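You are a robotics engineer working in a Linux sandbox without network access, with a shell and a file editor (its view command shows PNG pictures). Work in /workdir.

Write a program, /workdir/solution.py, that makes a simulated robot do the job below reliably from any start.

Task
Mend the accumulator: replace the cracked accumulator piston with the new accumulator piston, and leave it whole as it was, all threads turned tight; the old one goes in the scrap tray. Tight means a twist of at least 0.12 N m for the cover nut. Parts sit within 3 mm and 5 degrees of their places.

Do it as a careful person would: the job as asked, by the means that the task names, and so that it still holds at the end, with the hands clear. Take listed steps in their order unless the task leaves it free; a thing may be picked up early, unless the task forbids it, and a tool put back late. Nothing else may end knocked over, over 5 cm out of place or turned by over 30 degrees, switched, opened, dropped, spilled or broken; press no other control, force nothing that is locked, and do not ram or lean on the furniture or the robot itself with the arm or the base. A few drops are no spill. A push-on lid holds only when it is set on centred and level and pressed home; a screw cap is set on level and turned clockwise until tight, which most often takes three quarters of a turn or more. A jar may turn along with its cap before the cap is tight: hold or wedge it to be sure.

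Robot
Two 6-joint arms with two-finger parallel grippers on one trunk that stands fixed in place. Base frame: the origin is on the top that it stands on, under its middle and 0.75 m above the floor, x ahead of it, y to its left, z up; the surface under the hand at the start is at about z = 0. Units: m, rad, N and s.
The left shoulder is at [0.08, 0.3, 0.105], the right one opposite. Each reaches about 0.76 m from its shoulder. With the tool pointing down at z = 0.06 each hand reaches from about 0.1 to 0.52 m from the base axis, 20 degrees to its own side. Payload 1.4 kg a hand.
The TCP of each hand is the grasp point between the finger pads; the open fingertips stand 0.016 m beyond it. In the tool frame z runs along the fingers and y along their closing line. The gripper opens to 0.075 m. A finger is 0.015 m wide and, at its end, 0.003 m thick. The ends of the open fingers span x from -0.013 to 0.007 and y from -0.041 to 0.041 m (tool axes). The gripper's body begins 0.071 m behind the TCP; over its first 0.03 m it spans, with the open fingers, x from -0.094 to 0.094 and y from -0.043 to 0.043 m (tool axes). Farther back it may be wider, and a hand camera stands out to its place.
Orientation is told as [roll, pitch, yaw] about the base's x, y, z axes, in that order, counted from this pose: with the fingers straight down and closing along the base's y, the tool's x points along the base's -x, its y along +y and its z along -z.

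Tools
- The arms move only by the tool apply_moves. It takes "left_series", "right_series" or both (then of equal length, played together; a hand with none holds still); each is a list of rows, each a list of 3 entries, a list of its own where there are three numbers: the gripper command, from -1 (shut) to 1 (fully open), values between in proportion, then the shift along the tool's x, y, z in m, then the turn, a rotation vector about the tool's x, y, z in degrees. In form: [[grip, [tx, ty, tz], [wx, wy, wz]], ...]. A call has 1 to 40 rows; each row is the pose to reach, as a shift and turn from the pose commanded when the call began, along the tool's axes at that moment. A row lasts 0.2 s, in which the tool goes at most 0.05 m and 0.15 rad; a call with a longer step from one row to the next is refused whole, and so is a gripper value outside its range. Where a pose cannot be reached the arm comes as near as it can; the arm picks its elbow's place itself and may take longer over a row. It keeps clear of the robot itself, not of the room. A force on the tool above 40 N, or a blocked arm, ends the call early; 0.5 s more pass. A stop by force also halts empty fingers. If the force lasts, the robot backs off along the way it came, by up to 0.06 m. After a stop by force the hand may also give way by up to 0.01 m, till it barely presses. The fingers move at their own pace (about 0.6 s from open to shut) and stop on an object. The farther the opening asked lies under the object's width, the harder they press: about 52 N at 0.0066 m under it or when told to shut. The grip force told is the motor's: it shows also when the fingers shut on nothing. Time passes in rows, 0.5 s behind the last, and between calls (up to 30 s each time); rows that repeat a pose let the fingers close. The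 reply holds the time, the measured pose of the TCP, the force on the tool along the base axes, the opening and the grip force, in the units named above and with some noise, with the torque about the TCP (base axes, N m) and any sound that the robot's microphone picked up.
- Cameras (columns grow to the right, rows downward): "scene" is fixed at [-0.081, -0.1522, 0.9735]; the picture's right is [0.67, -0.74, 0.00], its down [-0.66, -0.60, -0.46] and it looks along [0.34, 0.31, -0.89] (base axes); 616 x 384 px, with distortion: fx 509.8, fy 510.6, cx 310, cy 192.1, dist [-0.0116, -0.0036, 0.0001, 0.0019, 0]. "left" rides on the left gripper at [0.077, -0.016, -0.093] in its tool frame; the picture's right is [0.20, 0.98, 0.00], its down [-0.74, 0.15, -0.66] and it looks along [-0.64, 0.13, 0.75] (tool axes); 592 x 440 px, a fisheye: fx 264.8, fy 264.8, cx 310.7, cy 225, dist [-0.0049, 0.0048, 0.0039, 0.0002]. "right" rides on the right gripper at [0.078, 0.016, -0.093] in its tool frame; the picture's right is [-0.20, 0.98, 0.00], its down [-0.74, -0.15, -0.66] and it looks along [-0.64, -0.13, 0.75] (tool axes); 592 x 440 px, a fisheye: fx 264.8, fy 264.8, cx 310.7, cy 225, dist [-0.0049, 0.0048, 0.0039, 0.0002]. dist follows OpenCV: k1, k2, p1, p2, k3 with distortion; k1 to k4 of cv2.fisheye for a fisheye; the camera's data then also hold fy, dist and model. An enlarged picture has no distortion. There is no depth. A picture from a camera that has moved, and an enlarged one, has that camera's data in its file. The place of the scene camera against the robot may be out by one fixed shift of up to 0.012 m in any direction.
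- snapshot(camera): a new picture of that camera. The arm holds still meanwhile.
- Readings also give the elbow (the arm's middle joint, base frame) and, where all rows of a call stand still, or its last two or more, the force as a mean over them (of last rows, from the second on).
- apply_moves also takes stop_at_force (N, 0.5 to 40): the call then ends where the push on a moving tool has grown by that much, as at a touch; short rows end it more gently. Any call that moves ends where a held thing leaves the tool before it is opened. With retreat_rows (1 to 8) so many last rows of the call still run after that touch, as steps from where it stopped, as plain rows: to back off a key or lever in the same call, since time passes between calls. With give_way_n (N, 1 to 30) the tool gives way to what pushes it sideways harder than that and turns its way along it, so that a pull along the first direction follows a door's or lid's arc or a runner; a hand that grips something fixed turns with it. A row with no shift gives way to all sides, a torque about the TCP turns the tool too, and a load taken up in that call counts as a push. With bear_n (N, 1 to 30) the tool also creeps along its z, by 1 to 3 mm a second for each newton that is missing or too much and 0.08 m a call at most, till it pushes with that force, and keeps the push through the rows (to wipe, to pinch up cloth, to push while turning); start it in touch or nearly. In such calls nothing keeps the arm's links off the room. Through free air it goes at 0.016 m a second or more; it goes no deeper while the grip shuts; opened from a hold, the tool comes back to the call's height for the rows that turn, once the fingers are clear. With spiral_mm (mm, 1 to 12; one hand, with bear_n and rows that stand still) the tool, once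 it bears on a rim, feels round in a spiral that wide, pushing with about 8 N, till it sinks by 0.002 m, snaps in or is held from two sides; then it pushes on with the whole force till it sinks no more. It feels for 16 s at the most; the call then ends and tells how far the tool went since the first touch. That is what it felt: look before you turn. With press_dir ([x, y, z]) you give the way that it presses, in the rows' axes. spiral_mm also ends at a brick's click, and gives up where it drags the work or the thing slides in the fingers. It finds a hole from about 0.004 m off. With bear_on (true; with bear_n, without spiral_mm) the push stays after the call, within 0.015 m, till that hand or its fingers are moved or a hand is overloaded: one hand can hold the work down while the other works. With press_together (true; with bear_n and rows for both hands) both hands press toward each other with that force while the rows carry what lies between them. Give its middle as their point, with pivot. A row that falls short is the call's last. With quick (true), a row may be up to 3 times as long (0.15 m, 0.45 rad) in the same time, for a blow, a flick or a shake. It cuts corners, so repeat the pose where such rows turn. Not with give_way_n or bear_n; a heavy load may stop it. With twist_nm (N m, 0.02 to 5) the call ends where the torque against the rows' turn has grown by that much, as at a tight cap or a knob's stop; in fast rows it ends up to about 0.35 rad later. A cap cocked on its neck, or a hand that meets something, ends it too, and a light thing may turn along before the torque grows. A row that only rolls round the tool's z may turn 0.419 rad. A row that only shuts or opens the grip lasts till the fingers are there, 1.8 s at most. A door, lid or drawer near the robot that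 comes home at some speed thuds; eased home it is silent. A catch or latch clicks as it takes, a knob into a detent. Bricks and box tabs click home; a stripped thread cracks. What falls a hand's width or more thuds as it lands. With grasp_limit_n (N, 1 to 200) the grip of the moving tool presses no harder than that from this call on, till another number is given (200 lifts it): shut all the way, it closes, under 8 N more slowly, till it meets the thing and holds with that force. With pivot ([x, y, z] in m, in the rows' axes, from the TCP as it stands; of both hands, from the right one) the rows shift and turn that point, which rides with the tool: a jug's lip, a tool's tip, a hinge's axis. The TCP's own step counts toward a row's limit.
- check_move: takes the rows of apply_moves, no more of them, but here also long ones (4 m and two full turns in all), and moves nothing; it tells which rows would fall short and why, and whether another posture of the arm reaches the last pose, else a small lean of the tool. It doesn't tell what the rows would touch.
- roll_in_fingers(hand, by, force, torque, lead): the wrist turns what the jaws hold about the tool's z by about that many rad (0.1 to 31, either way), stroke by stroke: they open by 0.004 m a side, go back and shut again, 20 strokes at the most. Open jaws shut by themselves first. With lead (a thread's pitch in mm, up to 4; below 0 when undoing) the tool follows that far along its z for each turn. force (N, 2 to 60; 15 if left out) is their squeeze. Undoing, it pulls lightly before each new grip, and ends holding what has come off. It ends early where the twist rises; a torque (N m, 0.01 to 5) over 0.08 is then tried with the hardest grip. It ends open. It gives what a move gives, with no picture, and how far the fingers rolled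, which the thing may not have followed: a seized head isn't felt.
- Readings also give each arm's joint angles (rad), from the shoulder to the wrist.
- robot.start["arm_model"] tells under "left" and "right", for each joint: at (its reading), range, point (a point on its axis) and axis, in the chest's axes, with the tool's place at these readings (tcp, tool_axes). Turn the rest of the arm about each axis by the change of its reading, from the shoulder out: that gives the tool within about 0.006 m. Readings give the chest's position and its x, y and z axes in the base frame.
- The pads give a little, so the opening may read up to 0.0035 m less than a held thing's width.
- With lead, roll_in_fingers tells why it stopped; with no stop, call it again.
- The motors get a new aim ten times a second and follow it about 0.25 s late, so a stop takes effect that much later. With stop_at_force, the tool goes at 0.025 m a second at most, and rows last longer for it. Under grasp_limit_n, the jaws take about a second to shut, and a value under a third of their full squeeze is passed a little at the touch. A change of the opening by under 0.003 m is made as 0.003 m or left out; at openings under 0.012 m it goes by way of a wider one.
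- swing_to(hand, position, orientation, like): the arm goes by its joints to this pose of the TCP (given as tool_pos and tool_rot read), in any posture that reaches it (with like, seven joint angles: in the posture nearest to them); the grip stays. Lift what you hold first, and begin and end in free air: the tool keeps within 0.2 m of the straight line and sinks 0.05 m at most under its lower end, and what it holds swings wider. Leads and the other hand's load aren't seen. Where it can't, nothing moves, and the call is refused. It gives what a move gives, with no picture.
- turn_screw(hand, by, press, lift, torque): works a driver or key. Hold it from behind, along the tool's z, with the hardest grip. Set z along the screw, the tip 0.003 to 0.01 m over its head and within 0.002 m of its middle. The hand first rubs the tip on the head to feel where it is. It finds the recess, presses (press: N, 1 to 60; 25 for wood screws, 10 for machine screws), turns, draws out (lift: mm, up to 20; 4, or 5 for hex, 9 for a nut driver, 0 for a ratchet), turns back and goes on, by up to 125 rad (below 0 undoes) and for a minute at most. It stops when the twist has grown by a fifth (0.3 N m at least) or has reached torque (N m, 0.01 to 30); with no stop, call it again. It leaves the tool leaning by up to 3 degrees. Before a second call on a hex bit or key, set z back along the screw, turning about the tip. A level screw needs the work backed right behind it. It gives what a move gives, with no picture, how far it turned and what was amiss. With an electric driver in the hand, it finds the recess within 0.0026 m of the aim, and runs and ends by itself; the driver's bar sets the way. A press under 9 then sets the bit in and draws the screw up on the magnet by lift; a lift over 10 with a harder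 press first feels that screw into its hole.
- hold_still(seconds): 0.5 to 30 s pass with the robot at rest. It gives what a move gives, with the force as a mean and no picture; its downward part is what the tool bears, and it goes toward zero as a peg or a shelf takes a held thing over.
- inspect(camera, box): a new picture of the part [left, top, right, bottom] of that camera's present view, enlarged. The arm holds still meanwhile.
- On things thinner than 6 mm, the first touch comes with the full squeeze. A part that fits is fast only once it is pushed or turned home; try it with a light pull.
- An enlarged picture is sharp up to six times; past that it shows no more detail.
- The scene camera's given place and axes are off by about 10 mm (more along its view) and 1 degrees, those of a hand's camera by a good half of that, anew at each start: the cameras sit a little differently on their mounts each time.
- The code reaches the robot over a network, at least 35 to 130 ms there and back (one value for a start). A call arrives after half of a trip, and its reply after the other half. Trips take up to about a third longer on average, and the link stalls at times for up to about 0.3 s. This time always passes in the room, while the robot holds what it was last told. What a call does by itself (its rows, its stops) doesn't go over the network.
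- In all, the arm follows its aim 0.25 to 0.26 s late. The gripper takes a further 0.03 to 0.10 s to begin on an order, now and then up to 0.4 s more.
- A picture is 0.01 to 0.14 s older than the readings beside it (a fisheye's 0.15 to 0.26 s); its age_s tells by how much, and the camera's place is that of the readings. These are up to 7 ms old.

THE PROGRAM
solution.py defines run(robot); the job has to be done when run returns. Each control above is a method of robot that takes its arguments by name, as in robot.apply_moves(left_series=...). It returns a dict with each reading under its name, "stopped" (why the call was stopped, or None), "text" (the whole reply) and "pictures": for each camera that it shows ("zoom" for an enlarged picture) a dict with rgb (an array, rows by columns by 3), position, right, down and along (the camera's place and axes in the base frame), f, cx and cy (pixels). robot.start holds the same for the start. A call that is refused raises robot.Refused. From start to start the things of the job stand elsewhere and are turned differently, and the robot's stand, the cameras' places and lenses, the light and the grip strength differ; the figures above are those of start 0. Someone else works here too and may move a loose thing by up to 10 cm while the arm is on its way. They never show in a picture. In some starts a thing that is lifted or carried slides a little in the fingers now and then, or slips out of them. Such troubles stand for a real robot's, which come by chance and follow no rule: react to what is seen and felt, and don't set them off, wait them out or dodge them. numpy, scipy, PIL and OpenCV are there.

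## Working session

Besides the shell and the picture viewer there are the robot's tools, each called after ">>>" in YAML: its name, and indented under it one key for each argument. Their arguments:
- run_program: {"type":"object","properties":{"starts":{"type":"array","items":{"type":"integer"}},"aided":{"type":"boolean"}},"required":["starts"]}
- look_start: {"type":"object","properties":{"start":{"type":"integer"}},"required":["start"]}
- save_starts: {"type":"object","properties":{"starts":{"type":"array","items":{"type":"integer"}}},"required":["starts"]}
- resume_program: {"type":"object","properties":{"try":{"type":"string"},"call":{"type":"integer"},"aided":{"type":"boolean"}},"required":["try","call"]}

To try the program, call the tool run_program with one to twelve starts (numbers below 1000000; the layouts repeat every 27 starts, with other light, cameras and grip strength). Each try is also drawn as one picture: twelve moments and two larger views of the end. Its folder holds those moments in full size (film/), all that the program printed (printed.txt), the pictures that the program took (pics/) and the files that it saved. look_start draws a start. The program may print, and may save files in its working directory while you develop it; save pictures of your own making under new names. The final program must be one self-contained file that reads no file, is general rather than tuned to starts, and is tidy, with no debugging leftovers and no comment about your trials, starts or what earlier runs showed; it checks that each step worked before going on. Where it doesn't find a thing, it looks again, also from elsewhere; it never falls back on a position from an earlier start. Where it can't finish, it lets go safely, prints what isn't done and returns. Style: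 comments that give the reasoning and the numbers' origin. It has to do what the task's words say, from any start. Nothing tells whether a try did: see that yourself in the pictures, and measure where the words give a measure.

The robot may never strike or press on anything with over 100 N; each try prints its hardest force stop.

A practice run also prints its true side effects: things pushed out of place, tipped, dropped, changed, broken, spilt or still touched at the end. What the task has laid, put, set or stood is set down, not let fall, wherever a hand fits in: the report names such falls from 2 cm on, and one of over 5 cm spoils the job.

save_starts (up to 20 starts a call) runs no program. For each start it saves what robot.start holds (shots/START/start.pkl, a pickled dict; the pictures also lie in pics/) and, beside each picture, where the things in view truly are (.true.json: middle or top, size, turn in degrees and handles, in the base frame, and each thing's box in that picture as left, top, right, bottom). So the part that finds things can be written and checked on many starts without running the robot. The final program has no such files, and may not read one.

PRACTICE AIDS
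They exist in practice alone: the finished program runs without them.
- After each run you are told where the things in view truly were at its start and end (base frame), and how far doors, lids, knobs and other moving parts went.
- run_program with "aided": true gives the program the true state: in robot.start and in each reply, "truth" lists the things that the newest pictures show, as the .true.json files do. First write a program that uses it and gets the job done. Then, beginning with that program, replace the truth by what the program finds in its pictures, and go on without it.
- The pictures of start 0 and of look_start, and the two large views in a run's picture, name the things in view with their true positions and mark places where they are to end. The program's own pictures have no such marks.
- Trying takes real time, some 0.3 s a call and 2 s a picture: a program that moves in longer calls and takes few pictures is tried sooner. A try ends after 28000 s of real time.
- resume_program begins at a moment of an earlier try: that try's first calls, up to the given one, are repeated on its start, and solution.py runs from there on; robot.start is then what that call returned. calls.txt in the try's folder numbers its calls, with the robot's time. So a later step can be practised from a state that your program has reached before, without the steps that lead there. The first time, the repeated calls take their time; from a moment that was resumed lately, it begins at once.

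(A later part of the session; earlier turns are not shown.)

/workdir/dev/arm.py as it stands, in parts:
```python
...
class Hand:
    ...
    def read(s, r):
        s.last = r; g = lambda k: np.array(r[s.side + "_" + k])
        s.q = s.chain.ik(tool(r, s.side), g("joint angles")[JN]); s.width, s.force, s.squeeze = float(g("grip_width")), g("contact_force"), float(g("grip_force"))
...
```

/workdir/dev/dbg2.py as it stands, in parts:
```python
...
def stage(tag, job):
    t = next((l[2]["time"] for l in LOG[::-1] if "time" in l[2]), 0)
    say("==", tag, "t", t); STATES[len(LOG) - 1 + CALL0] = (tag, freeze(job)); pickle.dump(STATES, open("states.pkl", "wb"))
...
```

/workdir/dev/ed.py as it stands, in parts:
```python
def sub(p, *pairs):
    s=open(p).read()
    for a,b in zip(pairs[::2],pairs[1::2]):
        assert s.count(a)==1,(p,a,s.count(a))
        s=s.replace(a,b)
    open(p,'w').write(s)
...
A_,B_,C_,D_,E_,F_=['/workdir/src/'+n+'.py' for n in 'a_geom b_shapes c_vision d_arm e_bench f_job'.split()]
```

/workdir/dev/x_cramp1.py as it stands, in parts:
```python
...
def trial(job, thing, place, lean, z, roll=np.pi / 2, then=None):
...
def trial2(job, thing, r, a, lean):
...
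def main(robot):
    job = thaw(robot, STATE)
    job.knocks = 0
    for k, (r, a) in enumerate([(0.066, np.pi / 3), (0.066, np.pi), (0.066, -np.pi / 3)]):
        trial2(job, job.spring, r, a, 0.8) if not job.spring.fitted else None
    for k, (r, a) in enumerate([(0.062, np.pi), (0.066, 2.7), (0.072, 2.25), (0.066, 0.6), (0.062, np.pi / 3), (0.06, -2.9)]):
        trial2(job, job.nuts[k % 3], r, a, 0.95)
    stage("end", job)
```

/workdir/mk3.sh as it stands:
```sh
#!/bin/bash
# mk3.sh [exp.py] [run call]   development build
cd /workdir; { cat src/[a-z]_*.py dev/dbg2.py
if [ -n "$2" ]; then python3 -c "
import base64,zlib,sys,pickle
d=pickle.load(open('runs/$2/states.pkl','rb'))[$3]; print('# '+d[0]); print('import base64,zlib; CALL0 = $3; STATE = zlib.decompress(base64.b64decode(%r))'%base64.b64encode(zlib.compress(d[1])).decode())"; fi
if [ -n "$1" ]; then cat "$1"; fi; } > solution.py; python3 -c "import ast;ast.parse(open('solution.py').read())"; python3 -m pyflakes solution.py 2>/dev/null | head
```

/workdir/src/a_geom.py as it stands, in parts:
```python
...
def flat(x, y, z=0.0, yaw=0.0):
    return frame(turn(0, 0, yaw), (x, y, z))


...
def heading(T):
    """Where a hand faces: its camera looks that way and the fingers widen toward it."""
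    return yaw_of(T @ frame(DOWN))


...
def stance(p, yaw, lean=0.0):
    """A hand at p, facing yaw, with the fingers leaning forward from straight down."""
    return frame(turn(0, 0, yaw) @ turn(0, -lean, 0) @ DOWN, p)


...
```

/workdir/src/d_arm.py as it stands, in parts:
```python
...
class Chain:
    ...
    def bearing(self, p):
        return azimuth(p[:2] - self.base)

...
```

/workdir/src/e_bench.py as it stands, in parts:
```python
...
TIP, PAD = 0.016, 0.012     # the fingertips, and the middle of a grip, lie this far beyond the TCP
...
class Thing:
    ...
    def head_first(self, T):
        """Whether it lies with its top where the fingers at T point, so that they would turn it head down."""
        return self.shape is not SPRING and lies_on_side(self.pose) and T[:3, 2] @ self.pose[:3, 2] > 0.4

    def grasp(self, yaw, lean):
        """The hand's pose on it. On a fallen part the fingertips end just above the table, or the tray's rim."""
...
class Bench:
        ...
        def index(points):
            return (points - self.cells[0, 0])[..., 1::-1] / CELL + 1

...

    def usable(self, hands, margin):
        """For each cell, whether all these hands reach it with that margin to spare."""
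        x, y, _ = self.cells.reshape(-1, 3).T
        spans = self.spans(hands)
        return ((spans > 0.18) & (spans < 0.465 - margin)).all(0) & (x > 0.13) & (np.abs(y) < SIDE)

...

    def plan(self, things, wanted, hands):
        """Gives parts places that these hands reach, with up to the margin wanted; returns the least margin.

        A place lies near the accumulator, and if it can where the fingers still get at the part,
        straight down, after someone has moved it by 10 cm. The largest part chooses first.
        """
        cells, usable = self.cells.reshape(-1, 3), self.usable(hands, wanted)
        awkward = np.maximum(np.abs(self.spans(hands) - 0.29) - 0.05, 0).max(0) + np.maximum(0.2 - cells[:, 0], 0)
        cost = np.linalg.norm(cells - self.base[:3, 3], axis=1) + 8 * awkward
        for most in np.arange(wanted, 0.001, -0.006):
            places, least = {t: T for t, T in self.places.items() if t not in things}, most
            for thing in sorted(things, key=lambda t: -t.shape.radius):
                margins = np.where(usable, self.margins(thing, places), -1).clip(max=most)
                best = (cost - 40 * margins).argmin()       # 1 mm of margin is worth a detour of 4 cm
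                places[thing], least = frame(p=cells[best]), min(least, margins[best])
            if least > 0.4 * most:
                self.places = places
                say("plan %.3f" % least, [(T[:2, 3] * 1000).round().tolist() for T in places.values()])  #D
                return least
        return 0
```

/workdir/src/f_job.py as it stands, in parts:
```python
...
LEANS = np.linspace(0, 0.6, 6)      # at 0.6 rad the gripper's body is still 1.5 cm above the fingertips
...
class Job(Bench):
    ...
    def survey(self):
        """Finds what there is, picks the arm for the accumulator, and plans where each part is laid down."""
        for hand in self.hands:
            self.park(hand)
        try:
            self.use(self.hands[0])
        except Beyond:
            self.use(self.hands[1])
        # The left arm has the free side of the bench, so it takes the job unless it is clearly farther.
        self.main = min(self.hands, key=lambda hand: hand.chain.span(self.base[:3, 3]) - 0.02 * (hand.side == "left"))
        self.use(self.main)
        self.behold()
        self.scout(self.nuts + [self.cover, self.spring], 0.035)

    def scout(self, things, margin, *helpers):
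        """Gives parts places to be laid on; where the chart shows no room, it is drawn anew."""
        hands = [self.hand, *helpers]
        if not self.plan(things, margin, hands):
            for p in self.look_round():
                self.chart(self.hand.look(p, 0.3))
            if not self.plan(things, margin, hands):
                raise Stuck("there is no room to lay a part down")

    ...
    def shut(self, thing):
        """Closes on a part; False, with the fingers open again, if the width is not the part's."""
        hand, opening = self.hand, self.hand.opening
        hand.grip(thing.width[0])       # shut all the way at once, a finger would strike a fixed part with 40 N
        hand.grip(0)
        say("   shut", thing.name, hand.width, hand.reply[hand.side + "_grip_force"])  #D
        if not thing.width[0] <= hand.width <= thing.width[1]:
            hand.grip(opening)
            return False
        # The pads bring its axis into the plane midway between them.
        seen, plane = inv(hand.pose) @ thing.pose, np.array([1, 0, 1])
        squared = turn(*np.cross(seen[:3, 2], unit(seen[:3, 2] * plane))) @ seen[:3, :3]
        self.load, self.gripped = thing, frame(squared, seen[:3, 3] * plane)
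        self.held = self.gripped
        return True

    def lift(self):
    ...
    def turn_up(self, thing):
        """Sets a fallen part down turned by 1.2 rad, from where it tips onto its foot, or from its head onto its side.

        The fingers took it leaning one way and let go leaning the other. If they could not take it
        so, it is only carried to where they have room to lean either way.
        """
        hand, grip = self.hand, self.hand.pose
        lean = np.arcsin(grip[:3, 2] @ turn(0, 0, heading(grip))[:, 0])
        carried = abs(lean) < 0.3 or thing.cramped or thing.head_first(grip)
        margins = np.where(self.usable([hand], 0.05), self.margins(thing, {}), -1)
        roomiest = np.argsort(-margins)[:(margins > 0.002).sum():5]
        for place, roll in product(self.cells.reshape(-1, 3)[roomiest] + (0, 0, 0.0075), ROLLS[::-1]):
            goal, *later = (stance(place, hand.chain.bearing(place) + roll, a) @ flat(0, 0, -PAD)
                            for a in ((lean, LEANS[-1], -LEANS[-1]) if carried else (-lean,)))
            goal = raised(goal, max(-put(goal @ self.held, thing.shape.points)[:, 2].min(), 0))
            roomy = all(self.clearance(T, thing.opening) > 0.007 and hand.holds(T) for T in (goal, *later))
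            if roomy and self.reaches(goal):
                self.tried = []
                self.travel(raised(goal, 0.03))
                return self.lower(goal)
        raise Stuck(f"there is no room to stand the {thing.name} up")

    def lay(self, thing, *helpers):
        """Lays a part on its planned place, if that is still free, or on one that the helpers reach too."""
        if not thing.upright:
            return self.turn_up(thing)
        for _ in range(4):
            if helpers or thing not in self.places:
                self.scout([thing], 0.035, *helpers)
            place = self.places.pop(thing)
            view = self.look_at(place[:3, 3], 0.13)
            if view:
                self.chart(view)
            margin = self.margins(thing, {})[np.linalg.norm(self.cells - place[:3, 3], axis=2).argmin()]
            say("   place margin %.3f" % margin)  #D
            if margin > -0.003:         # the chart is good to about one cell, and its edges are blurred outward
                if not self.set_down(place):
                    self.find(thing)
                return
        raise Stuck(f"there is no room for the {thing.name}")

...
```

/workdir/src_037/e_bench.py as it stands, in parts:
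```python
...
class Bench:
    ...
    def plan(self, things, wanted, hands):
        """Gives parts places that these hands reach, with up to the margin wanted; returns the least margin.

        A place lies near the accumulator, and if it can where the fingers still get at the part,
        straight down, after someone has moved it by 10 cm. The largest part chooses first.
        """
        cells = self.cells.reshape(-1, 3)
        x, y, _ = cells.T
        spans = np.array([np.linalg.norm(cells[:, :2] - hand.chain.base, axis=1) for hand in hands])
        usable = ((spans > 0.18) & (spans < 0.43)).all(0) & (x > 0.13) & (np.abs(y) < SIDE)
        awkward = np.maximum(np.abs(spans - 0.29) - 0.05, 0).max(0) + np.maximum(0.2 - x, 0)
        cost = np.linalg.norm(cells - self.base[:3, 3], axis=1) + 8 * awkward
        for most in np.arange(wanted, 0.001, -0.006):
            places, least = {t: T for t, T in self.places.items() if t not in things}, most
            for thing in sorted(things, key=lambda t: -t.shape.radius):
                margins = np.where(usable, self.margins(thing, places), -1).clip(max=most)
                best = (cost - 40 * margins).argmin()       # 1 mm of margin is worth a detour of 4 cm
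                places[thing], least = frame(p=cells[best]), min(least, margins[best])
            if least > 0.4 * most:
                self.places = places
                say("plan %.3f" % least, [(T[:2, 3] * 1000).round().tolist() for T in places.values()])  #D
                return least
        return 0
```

```bash
cd /workdir; python3 - <<'E'
exec(open('/workdir/dev/ed.py').read())
sub(F_, '''        so, it is only carried to where they have room to lean either way.
''','''        so, it is only carried to where they have room for that.
''',
'''        carried = abs(lean) < 0.3 or thing.cramped or thing.head_first(grip)
''','''        proper = -LEANS[-1] if thing.head_first(thing.grasp(heading(grip), LEANS[-1])) else LEANS[-1]
        leans = (lean, proper) if abs(lean) < 0.3 or thing.cramped or thing.head_first(grip) else (-lean,)
''',
'''            goal, *later = (stance(place, hand.chain.bearing(place) + roll, a) @ flat(0, 0, -PAD)
                            for a in ((lean, LEANS[-1], -LEANS[-1]) if carried else (-lean,)))
''','''            goal, *later = (stance(place, hand.chain.bearing(place) + roll, a) @ flat(0, 0, -PAD) for a in leans)
''',
'''        self.scout(self.nuts + [self.cover, self.spring], 0.035)

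    def scout(self, things, margin, *helpers):''','''        self.scout(self.nuts + [self.cover, self.spring])

    def scout(self, things, *helpers):''',
'''        hands = [self.hand, *helpers]
        if not self.plan(things, margin, hands):''','''        hands = [self.hand, *helpers]
        if not self.plan(things, hands):''',
'''            if not self.plan(things, margin, hands):''','''            if not self.plan(things, hands):''',
'self.scout([thing], 0.035, *helpers)','self.scout([thing], *helpers)',
'self.usable([hand], 0.05)','self.usable([hand])')
sub(E_,'''    def usable(self, hands, margin):
        """For each cell, whether all these hands reach it with that margin to spare."""''','''    def usable(self, hands):
        """For each cell, whether all these hands reach it, straight down and with 35 mm to spare."""''',
'(spans < 0.465 - margin)','(spans < 0.43)',
'''    def plan(self, things, wanted, hands):
        """Gives parts places that these hands reach, with up to the margin wanted; returns the least margin.
''','''    def plan(self, things, hands):
        """Gives parts places that these hands reach, with a margin of up to 35 mm; False if there are none.
''','self.usable(hands, wanted)','self.usable(hands)','np.arange(wanted, 0.001, -0.006)','np.arange(0.035, 0.001, -0.006)',
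'''                return least
        return 0''','''                return True
        return False''')
E
./mk3.sh; awk 'length > 120 && !/#D$/ {print FILENAME": "FNR": "length}' src/*.py; sed -n '/    def turn_up/,/    def lay/p' src/f_job.py;  python3 dev/t_tip2.py | awk '{m=999; for(i=2;i<=9;i++) if ($i+0<m) m=$i+0; if (m<25 || $10>5) print}'
```

```text
    def turn_up(self, thing):
        """Sets a fallen part down turned by 1.2 rad, from where it tips onto its foot, or from its head onto its side.

        The fingers took it leaning one way and let go leaning the other. If they could not take it
        so, it is only carried to where they have room for that.
        """
        hand, grip = self.hand, self.hand.pose
        lean = np.arcsin(grip[:3, 2] @ turn(0, 0, heading(grip))[:, 0])
        proper = -LEANS[-1] if thing.head_first(thing.grasp(heading(grip), LEANS[-1])) else LEANS[-1]
        leans = (lean, proper) if abs(lean) < 0.3 or thing.cramped or thing.head_first(grip) else (-lean,)
        margins = np.where(self.usable([hand]), self.margins(thing, {}), -1)
        roomiest = np.argsort(-margins)[:(margins > 0.002).sum():5]
        for place, roll in product(self.cells.reshape(-1, 3)[roomiest] + (0, 0, 0.0075), ROLLS[::-1]):
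            goal, *later = (stance(place, hand.chain.bearing(place) + roll, a) @ flat(0, 0, -PAD) for a in leans)
            goal = raised(goal, max(-put(goal @ self.held, thing.shape.points)[:, 2].min(), 0))
            roomy = all(self.clearance(T, thing.opening) > 0.007 and hand.holds(T) for T in (goal, *later))
            if roomy and self.reaches(goal):
                self.tried = []
                self.travel(raised(goal, 0.03))
                return self.lower(goal)
        raise Stuck(f"there is no room to stand the {thing.name} up")

    def lay(self, thing, *helpers):
044_start27 29 29 29 29 35 22 22 22 1
045_start62 39 39 39 39 39 29 29 19 2
051_start108 29 29 29 29 35 23 23 23 2
051_start115 None
051_start116 29 29 16 29 16 29 29 13 2
052_start124 None
055_start135 29 29 29 29 35 23 23 23 1
```

```bash
cd /workdir; python3 - <<'E'
s=open('/workdir/dev/x_cramp1.py').read()
a=s.index("    for k, (r, a) in enumerate([(0.066, np.pi / 3)"); c=s.index('    stage("end"')
s=s[:a]+'''    for lean, z in [(0.8, 0.15), (-0.8, 0.15)]:
        trial(job, job.new, (0.37, 0.26, 0), lean, z)
    trial2(job, job.spring, 0.066, np.pi, 0.8)
    for k, (r, a) in enumerate([(0.072, 2.25), (0.066, 0.6), (0.062, np.pi / 3), (0.06, -2.9)]):
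        trial2(job, job.nuts[k % 3], r, a, 0.95)
'''+s[c:]
open('/workdir/dev/x_cramp2.py','w').write(s)
E
./mk3.sh dev/x_cramp2.py 037_start38 465
```

```text
(no output)
```

>>> resume_program:
  try: "037_start38"
  call: 465
  aided: true

```text
start 38: the program ran to its end; ended at 2905 s after 880 calls; force stops 0; side effects: none; picture: runs/060_start38/film.png
truly, at the start (base frame, m): new accumulator piston middle [0.108, 0.1, 0.022], turned -155.0 degrees; accumulator cover middle [0.248, 0.08, 0.067], turned -90.0 degrees; cover nut middle [0.288, 0.08, 0.065], turned -90.0 degrees; cover nut middle [0.208, 0.126, 0.065], turned -90.0 degrees; cover nut middle [0.209, 0.034, 0.065], turned -90.0 degrees; scrap tray top [0.179, -0.069, 0.004], turned 64.0 degrees; pump cover middle [0.31, -0.35, 0.012], turned -90.0 degrees; outer rotor middle [0.2, -0.375, 0.006], turned -90.0 degrees; leaflet middle [0.488, 0.11, 0.133], turned -80.0 degrees; leaflet middle [0.564, -0.52, 0.133], turned -90.0 degrees; pump dowel middle [0.355, -0.555, 0.017], turned -90.0 degrees; pump body middle [0.235, -0.52, 0.018], turned -90.0 degrees; pump dowel middle [0.355, -0.595, 0.017], turned -90.0 degrees; inner rotor middle [0.365, 0.6, 0.028], turned -92.0 degrees; scrap tray middle [0.179, -0.069, 0.014], turned 64.0 degrees; pump screw middle [0.355, -0.635, 0.014], turned -90.0 degrees
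truly, at the end (base frame, m): wide spring middle [0.235, 0.08, 0.029], turned -90.0 degrees; new accumulator piston middle [0.318, 0.163, 0.022], turned -82.0 degrees; narrow spring middle [0.302, 0.253, 0.015], turned 66.0 degrees; accumulator cover middle [0.299, 0.412, 0.015], turned -12.0 degrees; cover nut middle [0.295, 0.107, 0.006], turned -82.0 degrees; cover nut middle [0.424, 0.392, 0.006], turned 164.0 degrees; cracked accumulator piston middle [0.183, -0.074, 0.026], turned -110.0 degrees; scrap tray top [0.179, -0.069, 0.004], turned 64.0 degrees; scrap tray middle [0.179, -0.069, 0.014], turned 64.0 degrees; leaflet middle [0.488, 0.11, 0.133], turned -81.0 degrees; inner rotor middle [0.365, 0.6, 0.028], turned -92.0 degrees
Beginning anew with the new piston: it slipped from the fingers.
trial new piston (0.37, 0.26, 0) 0.8 OK 83
trial new piston (0.37, 0.26, 0) -0.8 OK 27
Beginning anew with the spring: dropped.
trial spring 0.066 3.141592653589793 OK 74
Beginning anew with the cover nut: dropped.
For the left arm, the hand cannot get at the cover nut.
trial cover nut 0.072 2.25 FAILED the cover nut cannot be picked up 153
Beginning anew with the cover nut: dropped.
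For the left arm, the hand cannot get at the cover nut.
trial cover nut 0.066 0.6 OK 176
For the left arm, the hand cannot get at the cover nut.
For the right arm, the cover nut is not to be found.
For the left arm, the hand cannot get at the cover nut.
For the right arm, the cover nut is not to be found.
For the left arm, the hand cannot get at the cover nut.
For the right arm, the hand cannot get at the cover nut.
For the left arm, the hand cannot get at the cover nut.
trial cover nut 0.062 1.0471975511965976 FAILED the cover nut did not get there in seven goes 276
For the left arm, the hand cannot get at the cover nut.
trial cover nut 0.06 -2.9 FAILED the cover nut cannot be picked up 91
```

```bash
cd /workdir; grep -v "true \|leeway" runs/060_start38/trace.txt | cut -c1-110 | grep -v "nut 120\|spring 120\|held\|place margin\|plan 0\|piston 120\|tray" | awk '$1>640 && $1<990' | awk '{ if ($2=="spot" && $1==last) {printf " | %s", $(NF-6)} else if ($2=="set") {printf " sd %s", $6} else {printf "\n%s", $0}; last=$1 }' | cut -c1-120; grep "true cover nut" runs/060_start38/trace.txt | awk '$1>640 && $1<990'
```

```text
 sd 2.0 sd 6.6
649       spot spring 15 0.92/1.00 284.8 256.3 1.4 -0.1 -0.7 71.0
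649 TRIAL OK
649 == take cover nut t 1133.1
652       spot cover nut 20 0.95/1.00 410.1 402.8 -1.0 0.2 -0.2 134.9
653    approach -1 lean 0.00 False cost 0.0
656       spot cover nut 15 0.94/1.00 412.0 402.0 -2.1 0.4 -1.0 134.9
658       spot cover nut 5 0.87/1.00 412.5 401.4 -2.5 0.3 -1.3 134.6
661    shut cover nut 0.0141 48.2
662 == put cover nut t 1151.8
665 DROP cover nut 0.062 0.95 -42.3 60.0 58.4 -55.1 -19.6 85.6
667 == lost cover nut t 1162.1
667 == take cover nut t 1162.1
670       spot cover nut 20 0.91/1.00 187.2 144.3 -0.6 -0.0 0.0 68.1
684 calibrate 0.99 5.7 -3.7 -2.2 -0.5 0.2 0.4
688       discover 0.36/1.00 235.3 -495.5 8.7 -3.2 -0.6 3.9
692       discover 0.38/0.78 520.1 -352.8 2.9 -1.8 -0.6 1.4
696       discover 0.35/0.42 454.4 -67.6 18.6 -3.2 -2.9 8.3
700       discover 0.33/0.43 450.4 -50.2 16.1 1.4 2.1 7.6
704       discover 0.56/0.58 234.6 94.6 10.2 1.7 -1.1 2.5
705    offsets [ 0.014 -0.002  0.013  0.034 -0.001  0.047] 222.7 82.3 0.0 0.0 0.0 0.3 misfit [ 0.2 -0.1 -0.   
708       discover 0.80/1.00 226.3 83.8 1.5 0.2 0.1 0.2
709    offsets [ 0.011  0.004  0.012  0.036 -0.006  0.045] 222.7 82.3 0.0 0.0 0.0 0.3 misfit [-1.1  0.  -1.2 -
727 leaflet 0.35 387.6 85.0 0.0 0.0 0.0 9.2
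727 leaflet 0.25 460.0 -525.0 0.0 0.0 0.0 0.0
727 leaflet 0.13 325.0 -680.0 0.0 0.0 0.0 0.0
727 leaflet 0.03 746.2 457.1 0.0 0.0 0.0 -63.0
727 == take cover nut t 1234.9
730       spot cover nut 20 0.77/1.00 182.3 148.6 -0.1 -0.0 0.0 68.9
731    approach 30 lean 0.00 True cost 21.9
734       spot cover nut 15 0.36/0.78 180.5 149.7 -1.2 0.2 -0.1 59.9
737       spot cover nut 20 0.81/1.00 183.3 148.4 -0.2 -0.0 0.0 69.3
738    approach 55 lean 0.00 False cost 26.9
741       spot cover nut 15 0.10/0.22 176.5 163.4 -0.4 -0.1 0.0 58.0
744       spot cover nut 20 0.80/1.00 182.8 148.6 -0.3 0.0 0.0 69.1
745    approach 30 lean 0.00 True cost 35.8
748       spot cover nut 15 0.35/0.64 181.0 149.4 -0.0 0.1 -0.1 69.3
751       spot cover nut 20 0.79/1.00 182.9 147.1 -0.3 0.0 0.1 69.5
752    approach 30 lean 0.00 True cost 47.6
755       spot cover nut 15 0.33/0.79 180.0 147.6 -0.1 0.3 -0.1 65.2
758       spot cover nut 20 0.80/1.00 183.4 148.6 -0.2 -0.0 0.0 69.3
759    approach 55 lean 0.00 False cost 38.9
764       spot cover nut 15 0.11/0.26 176.5 163.9 -0.2 0.0 0.1 57.5
767       spot cover nut 20 0.81/1.00 183.1 147.9 -0.3 0.0 0.0 68.9
768    approach 54 lean 0.12 False cost 51.6
771       spot cover nut 15 0.08/0.10 172.6 159.9 -0.3 0.0 0.0 68.9
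774       spot cover nut 20 0.80/1.00 183.6 148.8 -0.1 -0.0 0.0 69.0
775    approach 30 lean 0.00 True cost 62.4
778       spot cover nut 15 0.35/0.73 180.5 148.6 0.2 0.2 -0.2 61.2
781       spot cover nut 20 0.82/1.00 182.9 148.0 -0.1 0.0 0.0 69.3
782    approach 55 lean 0.12 False cost 63.6
787       spot cover nut 15 0.09/0.05 193.4 163.0 -0.1 -0.0 0.0 93.3
790       spot cover nut 20 0.77/1.00 183.4 147.4 -0.2 -0.0 0.1 69.5
791    approach 30 lean 0.00 True cost 73.0
794       spot cover nut 15 0.35/0.67 180.7 149.3 -0.1 0.1 -0.1 69.8
797       spot cover nut 20 0.81/1.00 183.6 148.1 -0.3 -0.0 0.0 69.4
798    approach 55 lean 0.12 False cost 75.6
802       spot cover nut 15 0.08/0.15 195.6 163.1 -0.3 -0.0 0.0 57.4
802 TRIAL FAILED the cover nut cannot be picked up
803 == take cover nut t 1356.0
806       spot cover nut 20 0.92/1.00 242.0 287.9 -1.1 0.0 -0.0 114.6
807    approach 58 lean 0.00 False cost 1.4
810       spot cover nut 15 0.93/1.00 240.9 286.9 -3.0 0.8 -0.5 115.1
812       spot cover nut 5 0.92/1.00 241.3 286.9 -3.5 0.9 -1.0 114.8
816    shut cover nut 0.0142 47.0
817 == put cover nut t 1376.8
819 DROP cover nut 0.03 0.95 56.6 31.4 24.8 -46.5 -29.3 4.4
821 == lost cover nut t 1386.8
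821 == take cover nut t 1386.8
824       spot cover nut 20 0.95/1.00 283.4 109.5 -0.8 -0.0 -0.0 7.9
825 == take cover nut t 1396.0
828       spot cover nut 20 0.11/0.20 299.9 111.0 0.0 0.0 0.0 19.9 | 0.10/0.24 | 0.12/0.28
831       spot cover nut 60 0.28/0.78 180.9 136.8 5.1 1.9 2.9 29.2 | 0.57/1.00 | 0.59/1.00 | 0.59/1.00 | 0.35/0.74 | 0.7
832    approach 24 lean 0.60 False cost 0.4
834       spot cover nut 15 0.53/1.00 210.2 44.0 74.4 -41.4 174.9 1.7
837       spot cover nut 20 0.08/0.23 205.6 38.1 0.0 0.0 0.0 155.6 | 0.10/0.08 | 0.14/0.29
840       spot cover nut 60 0.25/0.71 183.5 132.3 4.5 -1.1 1.3 159.4 | 0.60/1.00 | 0.60/1.00 | 0.64/1.00 | 0.34/0.87 | 0
841    approach -35 lean 0.60 False cost 1.1
844       spot cover nut 15 0.33/1.00 198.9 60.1 76.9 -159.0 81.9 8.7
847       spot cover nut 20 0.07/0.57 184.1 74.8 0.1 0.0 -0.0 -159.4 | 0.05/0.37 | 0.12/0.35
850       spot cover nut 60 0.55/0.65 183.0 142.5 7.5 -1.1 -1.5 -172.0 | 0.58/1.00 | 0.59/1.00 | 0.61/1.00 | 0.33/0.76 |
851    approach 1 lean 0.60 False cost 0.0
854       spot cover nut 15 0.50/0.88 203.8 58.4 66.1 173.4 32.0 6.4
856       spot cover nut 5 0.56/0.55 217.2 67.8 60.2 159.4 8.4 -22.5
859       spot cover nut 20 0.05/0.21 221.8 46.5 -0.0 -0.0 -0.0 -104.2 | 0.04/0.08 | 0.08/0.00
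862       spot cover nut 60 0.29/0.69 182.4 142.8 4.8 -0.9 -1.0 -109.4 | 0.57/1.00 | 0.57/1.00 | 0.63/1.00 | 0.33/0.79 |
863    approach 86 lean -0.60 False cost 2.1
865       spot cover nut 15 0.42/1.00 214.3 75.3 90.3 -85.5 -156.3 3.9
868       spot cover nut 20 0.06/0.36 186.6 85.1 0.2 -0.0 -0.0 55.4 | 0.04/0.40 | 0.08/0.39
869    approach 45 lean 0.60 True cost 32.4
872       spot cover nut 15 0.42/0.98 311.8 -50.2 10.4 116.2 -26.6 -112.7
875       spot cover nut 20 0.33/0.31 312.9 -40.5 -0.3 0.0 0.0 -44.5 | 0.27/0.36 | 0.42/0.87
878       spot cover nut 60 0.28/0.76 180.8 136.0 5.7 2.8 3.9 -18.2 | 0.52/1.00 | 0.53/1.00 | 0.59/1.00 | 0.32/0.78 | 0.
879    approach -89 lean 0.60 False cost 2.2
882       spot cover nut 15 0.34/1.00 190.7 81.3 81.9 -60.2 -160.7 2.0
885       spot cover nut 20 0.05/0.49 186.2 69.4 -0.4 -0.0 -0.0 25.6 | 0.04/0.39 | 0.06/0.28
888       spot cover nut 60 0.24/0.76 181.9 136.0 5.6 2.1 -0.5 35.0 | 0.52/1.00 | 0.64/1.00 | 0.61/1.00 | 0.38/0.56 | 0.
889    approach 49 lean 0.60 False cost 1.3
891       spot cover nut 15 0.56/1.00 225.1 44.9 74.4 -36.3 -175.2 -1.8
894       spot cover nut 20 0.08/0.43 216.9 40.1 -0.3 0.0 -0.0 -108.8 | 0.10/0.14 | 0.14/0.20
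897       spot cover nut 60 0.27/0.81 179.8 134.7 5.4 -1.4 6.4 -75.6 | 0.59/1.00 | 0.59/1.00 | 0.62/1.00 | 0.29/0.77 | 0
898    approach 69 lean 0.60 False cost 2.6
900       spot cover nut 15 0.56/1.00 233.5 53.9 68.6 -135.9 -104.4 0.7
903       spot cover nut 20 0.07/0.59 229.5 41.0 -0.0 0.0 0.0 1.7 | 0.10/0.54 | 0.08/0.51
904    approach -105 lean 0.30 True cost 23.8
907       spot cover nut 15 0.58/1.00 306.8 -36.4 8.9 -0.5 98.8 48.2
909       spot cover nut 5 0.53/1.00 305.1 -32.4 9.9 2.4 102.5 47.0
912    shut cover nut 0.0141 45.4 sd -0.1 sd -0.8 sd 3.3
925       spot cover nut 20 0.91/1.00 286.6 -181.4 -1.2 -0.0 -0.1 -119.3
926    approach -27 lean 0.00 False cost 0.5
929       spot cover nut 15 0.93/1.00 286.8 -179.6 -3.1 -0.0 -0.5 -122.8
931       spot cover nut 5 0.92/1.00 287.0 -179.2 -4.0 0.1 -0.7 -122.8
934    shut cover nut 0.0142 44.9
935 == put cover nut t 1749.9
935 == relay cover nut t 1749.9 sd -1.0 sd 3.5
948       spot cover nut 15 0.92/1.00 326.3 15.1 0.7 0.4 -0.2 -70.5
949 == take cover nut t 1773.3
952       spot cover nut 20 0.89/1.00 330.8 11.0 -0.5 -0.1 -0.0 -71.0
953    approach -24 lean 0.00 False cost 0.4
957       spot cover nut 15 0.95/1.00 329.9 10.8 -0.1 -0.3 -0.4 -70.2
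959       spot cover nut 5 0.92/1.00 329.3 10.5 -0.1 -0.3 -0.8 -69.6
962    shut cover nut 0.0142 50.6
963 == put cover nut t 1796.2 sd -0.3 sd 2.0 sd 6.4
978       spot cover nut 15 0.89/1.00 408.8 393.7 -0.3 0.6 -0.1 14.4
978 TRIAL OK
978 == take cover nut t 1818.2
981       spot cover nut 20 0.00/1.00 294.0 -67.3 0.2 0.1 -0.0 126.3 | 0.00/1.00 | 0.00/1.00
984       spot cover nut 60 0.12/0.08 194.9 -68.5 4.0 0.0 0.0 149.9 | 0.14/0.24 | 0.15/0.55
988    approach -60 lean 0.60 True cost 22.2
670          true cover nut [199, 142, 6] -22.0 0
824          true cover nut [295, 107, 6] -82.0 0
925          true cover nut [300, -184, 6] 27.0 0
938          true cover nut [340, 9, 124] 80.0 5
941          true cover nut [340, 8, 33] 79.0 1
948          true cover nut [342, 10, 6] 79.0 0
966          true cover nut [327, 369, 121] 165.0 1
969          true cover nut [423, 393, 39] 164.0 1
978          true cover nut [424, 392, 6] 164.0 0
```

```bash
cd /workdir; grep -n "def apart" -A3 src/a_geom.py; for r in runs/0{37,44,45,51,52,55,56,57}_*; do grep -h "anew\|For the\|Stopped" $r/printed.txt | sed "s|^|$(basename $r) |"; done; ls -d runs/0{37,44,45,51,52,55,56,57}_* | wc -l
```

```text
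86:def apart(A, B):
87-    return np.linalg.norm(A[:2, 3] - B[:2, 3])
88-
89-
051_start115 Stopped while scrapping the cracked piston: unsupported operand type(s) for +: 'NoneType' and 'float'. Not done: scrapping the cracked piston; fitting the new piston; fitting the spring; fitting the cover; tightening cover nut 1; tightening cover nut 2; tightening cover nut 3
051_start116 For the left arm, a place is out of reach.
052_start124 Beginning anew with the cracked piston: it slipped from the fingers.
052_start124 For the left arm, the cracked piston is not to be found.
052_start124 For the right arm, the accumulator is not to be seen.
052_start124 For the left arm, the cracked piston is not to be found.
052_start124 For the right arm, the accumulator is not to be seen.
052_start124 For the left arm, the cracked piston is not to be found.
052_start124 For the right arm, the accumulator is not to be seen.
052_start124 Stopped while scrapping the cracked piston: the cracked piston did not get there in seven goes. Not done: scrapping the cracked piston; fitting the new piston; fitting the spring; fitting the cover; tightening cover nut 1; tightening cover nut 2; tightening cover nut 3
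052_start125 Beginning anew with the cover nut: it slipped from the fingers.
052_start125 Beginning anew with the cover nut: it slipped from the fingers.
052_start126 Beginning anew with the cover: it slipped from the fingers.
052_start127 Beginning anew with the spring: it slipped from the fingers.
055_start130 Beginning anew with the cover: it slipped from the fingers.
055_start131 Beginning anew with the cover: it slipped from the fingers.
056_start202 Beginning anew with the cover nut: it was not met on its stud.
056_start202 For the left arm, the hand cannot get at the cover nut.
056_start202 For the right arm, the accumulator is not to be seen.
056_start202 For the left arm, the hand cannot get at the cover nut.
056_start202 For the right arm, the accumulator is not to be seen.
056_start202 For the left arm, the hand cannot get at the cover nut.
056_start202 For the right arm, the accumulator is not to be seen.
056_start202 Stopped while tightening cover nut 2: the cover nut did not get there in seven goes. Not done: tightening cover nut 2; tightening cover nut 3
056_start207 Beginning anew with the spring: it does not sit in its place.
056_start210 Beginning anew with the cover: it slipped from the fingers.
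79
```

```bash
cd /workdir; grep -H "spot .* 60 0.[789]" runs/0[456]*/trace.txt | cut -c6-120 | head -50
```

```text
047_start38/trace.txt:418       spot cover 60 0.77/0.90 227.5 89.4 73.8 -6.6 4.1 3.2
047_start38/trace.txt:418       spot cover 60 0.77/0.90 227.4 89.5 74.1 -6.6 4.1 3.2
048_start38/trace.txt:536       spot spring 60 0.71/1.00 221.4 92.5 63.7 -51.1 76.5 53.2
049_start38/trace.txt:553       spot cracked piston 60 0.76/0.93 215.8 86.1 48.8 15.7 10.3 1.0
050_start38/trace.txt:506       spot cracked piston 60 0.90/0.86 225.7 84.9 45.6 17.5 -16.3 0.4
050_start38/trace.txt:687       spot cracked piston 60 0.84/0.88 216.9 89.0 45.8 20.2 8.4 -1.2
050_start38/trace.txt:873       spot cracked piston 60 0.82/0.84 216.5 89.0 45.7 22.2 9.9 0.3
050_start38/trace.txt:955       spot cracked piston 60 0.81/1.00 243.1 72.9 52.1 0.2 0.6 0.1
053_start124/trace.txt:463       spot cracked piston 60 0.71/1.00 375.6 217.3 36.1 123.6 70.5 -57.5
060_start38/trace.txt:831       spot cover nut 60 0.70/1.00 209.2 69.7 76.7 43.5 -167.7 11.8
060_start38/trace.txt:831       spot cover nut 60 0.74/1.00 208.9 69.5 75.7 49.5 -171.0 1.3
060_start38/trace.txt:831       spot cover nut 60 0.71/1.00 207.6 68.1 80.1 -31.5 -177.0 5.5
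060_start38/trace.txt:840       spot cover nut 60 0.70/1.00 210.3 70.7 69.8 -173.0 -0.6 -5.0
060_start38/trace.txt:840       spot cover nut 60 0.70/1.00 208.9 67.8 76.9 176.9 -31.8 -8.1
060_start38/trace.txt:840       spot cover nut 60 0.74/1.00 208.9 67.8 76.9 -174.8 42.1 8.5
060_start38/trace.txt:850       spot cover nut 60 0.74/1.00 208.8 69.1 77.3 -170.7 -14.0 -9.6
060_start38/trace.txt:850       spot cover nut 60 0.74/1.00 208.8 67.8 78.0 174.6 -40.7 -8.7
060_start38/trace.txt:850       spot cover nut 60 0.70/1.00 208.3 67.0 80.0 169.3 -48.9 3.8
060_start38/trace.txt:862       spot cover nut 60 0.74/1.00 208.7 68.2 76.1 -119.4 -127.5 6.5
060_start38/trace.txt:878       spot cover nut 60 0.71/1.00 208.9 68.4 79.5 -10.2 174.2 14.0
060_start38/trace.txt:878       spot cover nut 60 0.74/1.00 209.1 67.6 79.3 -30.8 -169.2 1.6
060_start38/trace.txt:878       spot cover nut 60 0.73/1.00 209.5 68.1 77.8 -30.3 -169.0 1.4
060_start38/trace.txt:888       spot cover nut 60 0.71/1.00 210.7 71.9 69.0 -16.2 175.9 7.3
060_start38/trace.txt:888       spot cover nut 60 0.72/1.00 208.7 67.8 79.1 -3.9 -173.6 2.9
060_start38/trace.txt:897       spot cover nut 60 0.72/1.00 208.5 67.2 77.3 -116.0 -130.8 5.4
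060_start38/trace.txt:897       spot cover nut 60 0.75/1.00 208.3 68.2 75.6 -137.5 -110.1 5.2
060_start38/trace.txt:897       spot cover nut 60 0.72/1.00 204.8 62.4 93.1 117.3 128.0 2.7
060_start38/trace.txt:1003       spot cover nut 60 0.74/1.00 208.9 67.8 75.6 173.4 -41.7 -8.9
060_start38/trace.txt:1003       spot cover nut 60 0.72/1.00 208.1 68.1 75.9 171.9 -43.5 -0.7
060_start38/trace.txt:1003       spot cover nut 60 0.74/1.00 208.5 67.4 77.0 173.4 -42.0 -8.1
060_start38/trace.txt:1013       spot cover nut 60 0.70/1.00 208.5 68.2 76.9 166.8 -62.3 -1.8
060_start38/trace.txt:1063       spot cover nut 60 0.74/1.00 210.0 70.2 74.4 167.3 -63.6 -10.8
060_start38/trace.txt:1072       spot cover nut 60 0.74/1.00 209.0 67.6 79.2 -169.4 -52.3 8.4
060_start38/trace.txt:1072       spot cover nut 60 0.74/1.00 208.9 67.6 79.3 -169.8 -51.5 8.2
060_start38/trace.txt:1082       spot cover nut 60 0.73/1.00 208.8 67.7 77.9 173.7 -41.5 -7.5
060_start38/trace.txt:1082       spot cover nut 60 0.71/1.00 207.5 65.6 83.0 166.9 -40.3 -1.0
060_start38/trace.txt:1100       spot cover nut 60 0.71/1.00 208.5 69.5 79.0 -150.6 74.6 0.3
060_start38/trace.txt:1100       spot cover nut 60 0.70/1.00 209.1 69.6 76.2 172.5 -45.9 -3.7
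060_start38/trace.txt:1109       spot cover nut 60 0.74/1.00 207.9 68.7 78.9 -18.5 170.2 12.1
060_start38/trace.txt:1109       spot cover nut 60 0.75/1.00 209.3 69.0 75.2 -38.1 -169.7 1.1
060_start38/trace.txt:1109       spot cover nut 60 0.75/1.00 208.4 68.0 78.2 -37.5 -168.6 1.2
060_start38/trace.txt:1118       spot cover nut 60 0.74/1.00 207.8 68.8 79.8 -6.2 174.5 16.8
060_start38/trace.txt:1118       spot cover nut 60 0.70/1.00 207.3 68.5 79.5 -40.8 174.7 -7.5
060_start38/trace.txt:1118       spot cover nut 60 0.73/1.00 208.6 69.8 75.2 49.8 -171.8 2.9
060_start38/trace.txt:1177       spot cover nut 60 0.73/1.00 208.6 68.2 77.5 -167.8 64.3 8.2
060_start38/trace.txt:1177       spot cover nut 60 0.72/1.00 209.7 70.2 72.6 -157.0 78.7 5.4
060_start38/trace.txt:1177       spot cover nut 60 0.72/1.00 208.5 67.2 79.7 175.5 -37.1 -11.8
060_start38/trace.txt:1186       spot cover nut 60 0.71/1.00 209.9 70.9 71.5 -176.2 29.7 -1.2
060_start38/trace.txt:1186       spot cover nut 60 0.76/1.00 209.0 68.0 78.0 174.1 -40.7 -10.7
060_start38/trace.txt:1195       spot cover nut 60 0.75/1.00 206.8 65.2 87.4 -170.5 -51.4 1.9
```

```bash
cd /workdir; cp -r src src_061; ./mk3.sh; python3 dev/lint.py 2>&1 | tail; tail -3 solution.py
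```

```text
unused local most in route 1229
unused local u in park 1260
unused local away in park 1260
unused local z in park 1260
unused local chain in fan 1281
unused local r in lambda 1852
unused local s in _strip 1869
unused globals {'_time', 'thaw'}
unused attrs {'__init__', 'w', '__getattr__'}
3+ blank lines []
    finally:
        pickle.dump(LOG, open("log.pkl", "wb")); TRACE.close()
def main(robot): _run(robot)
```

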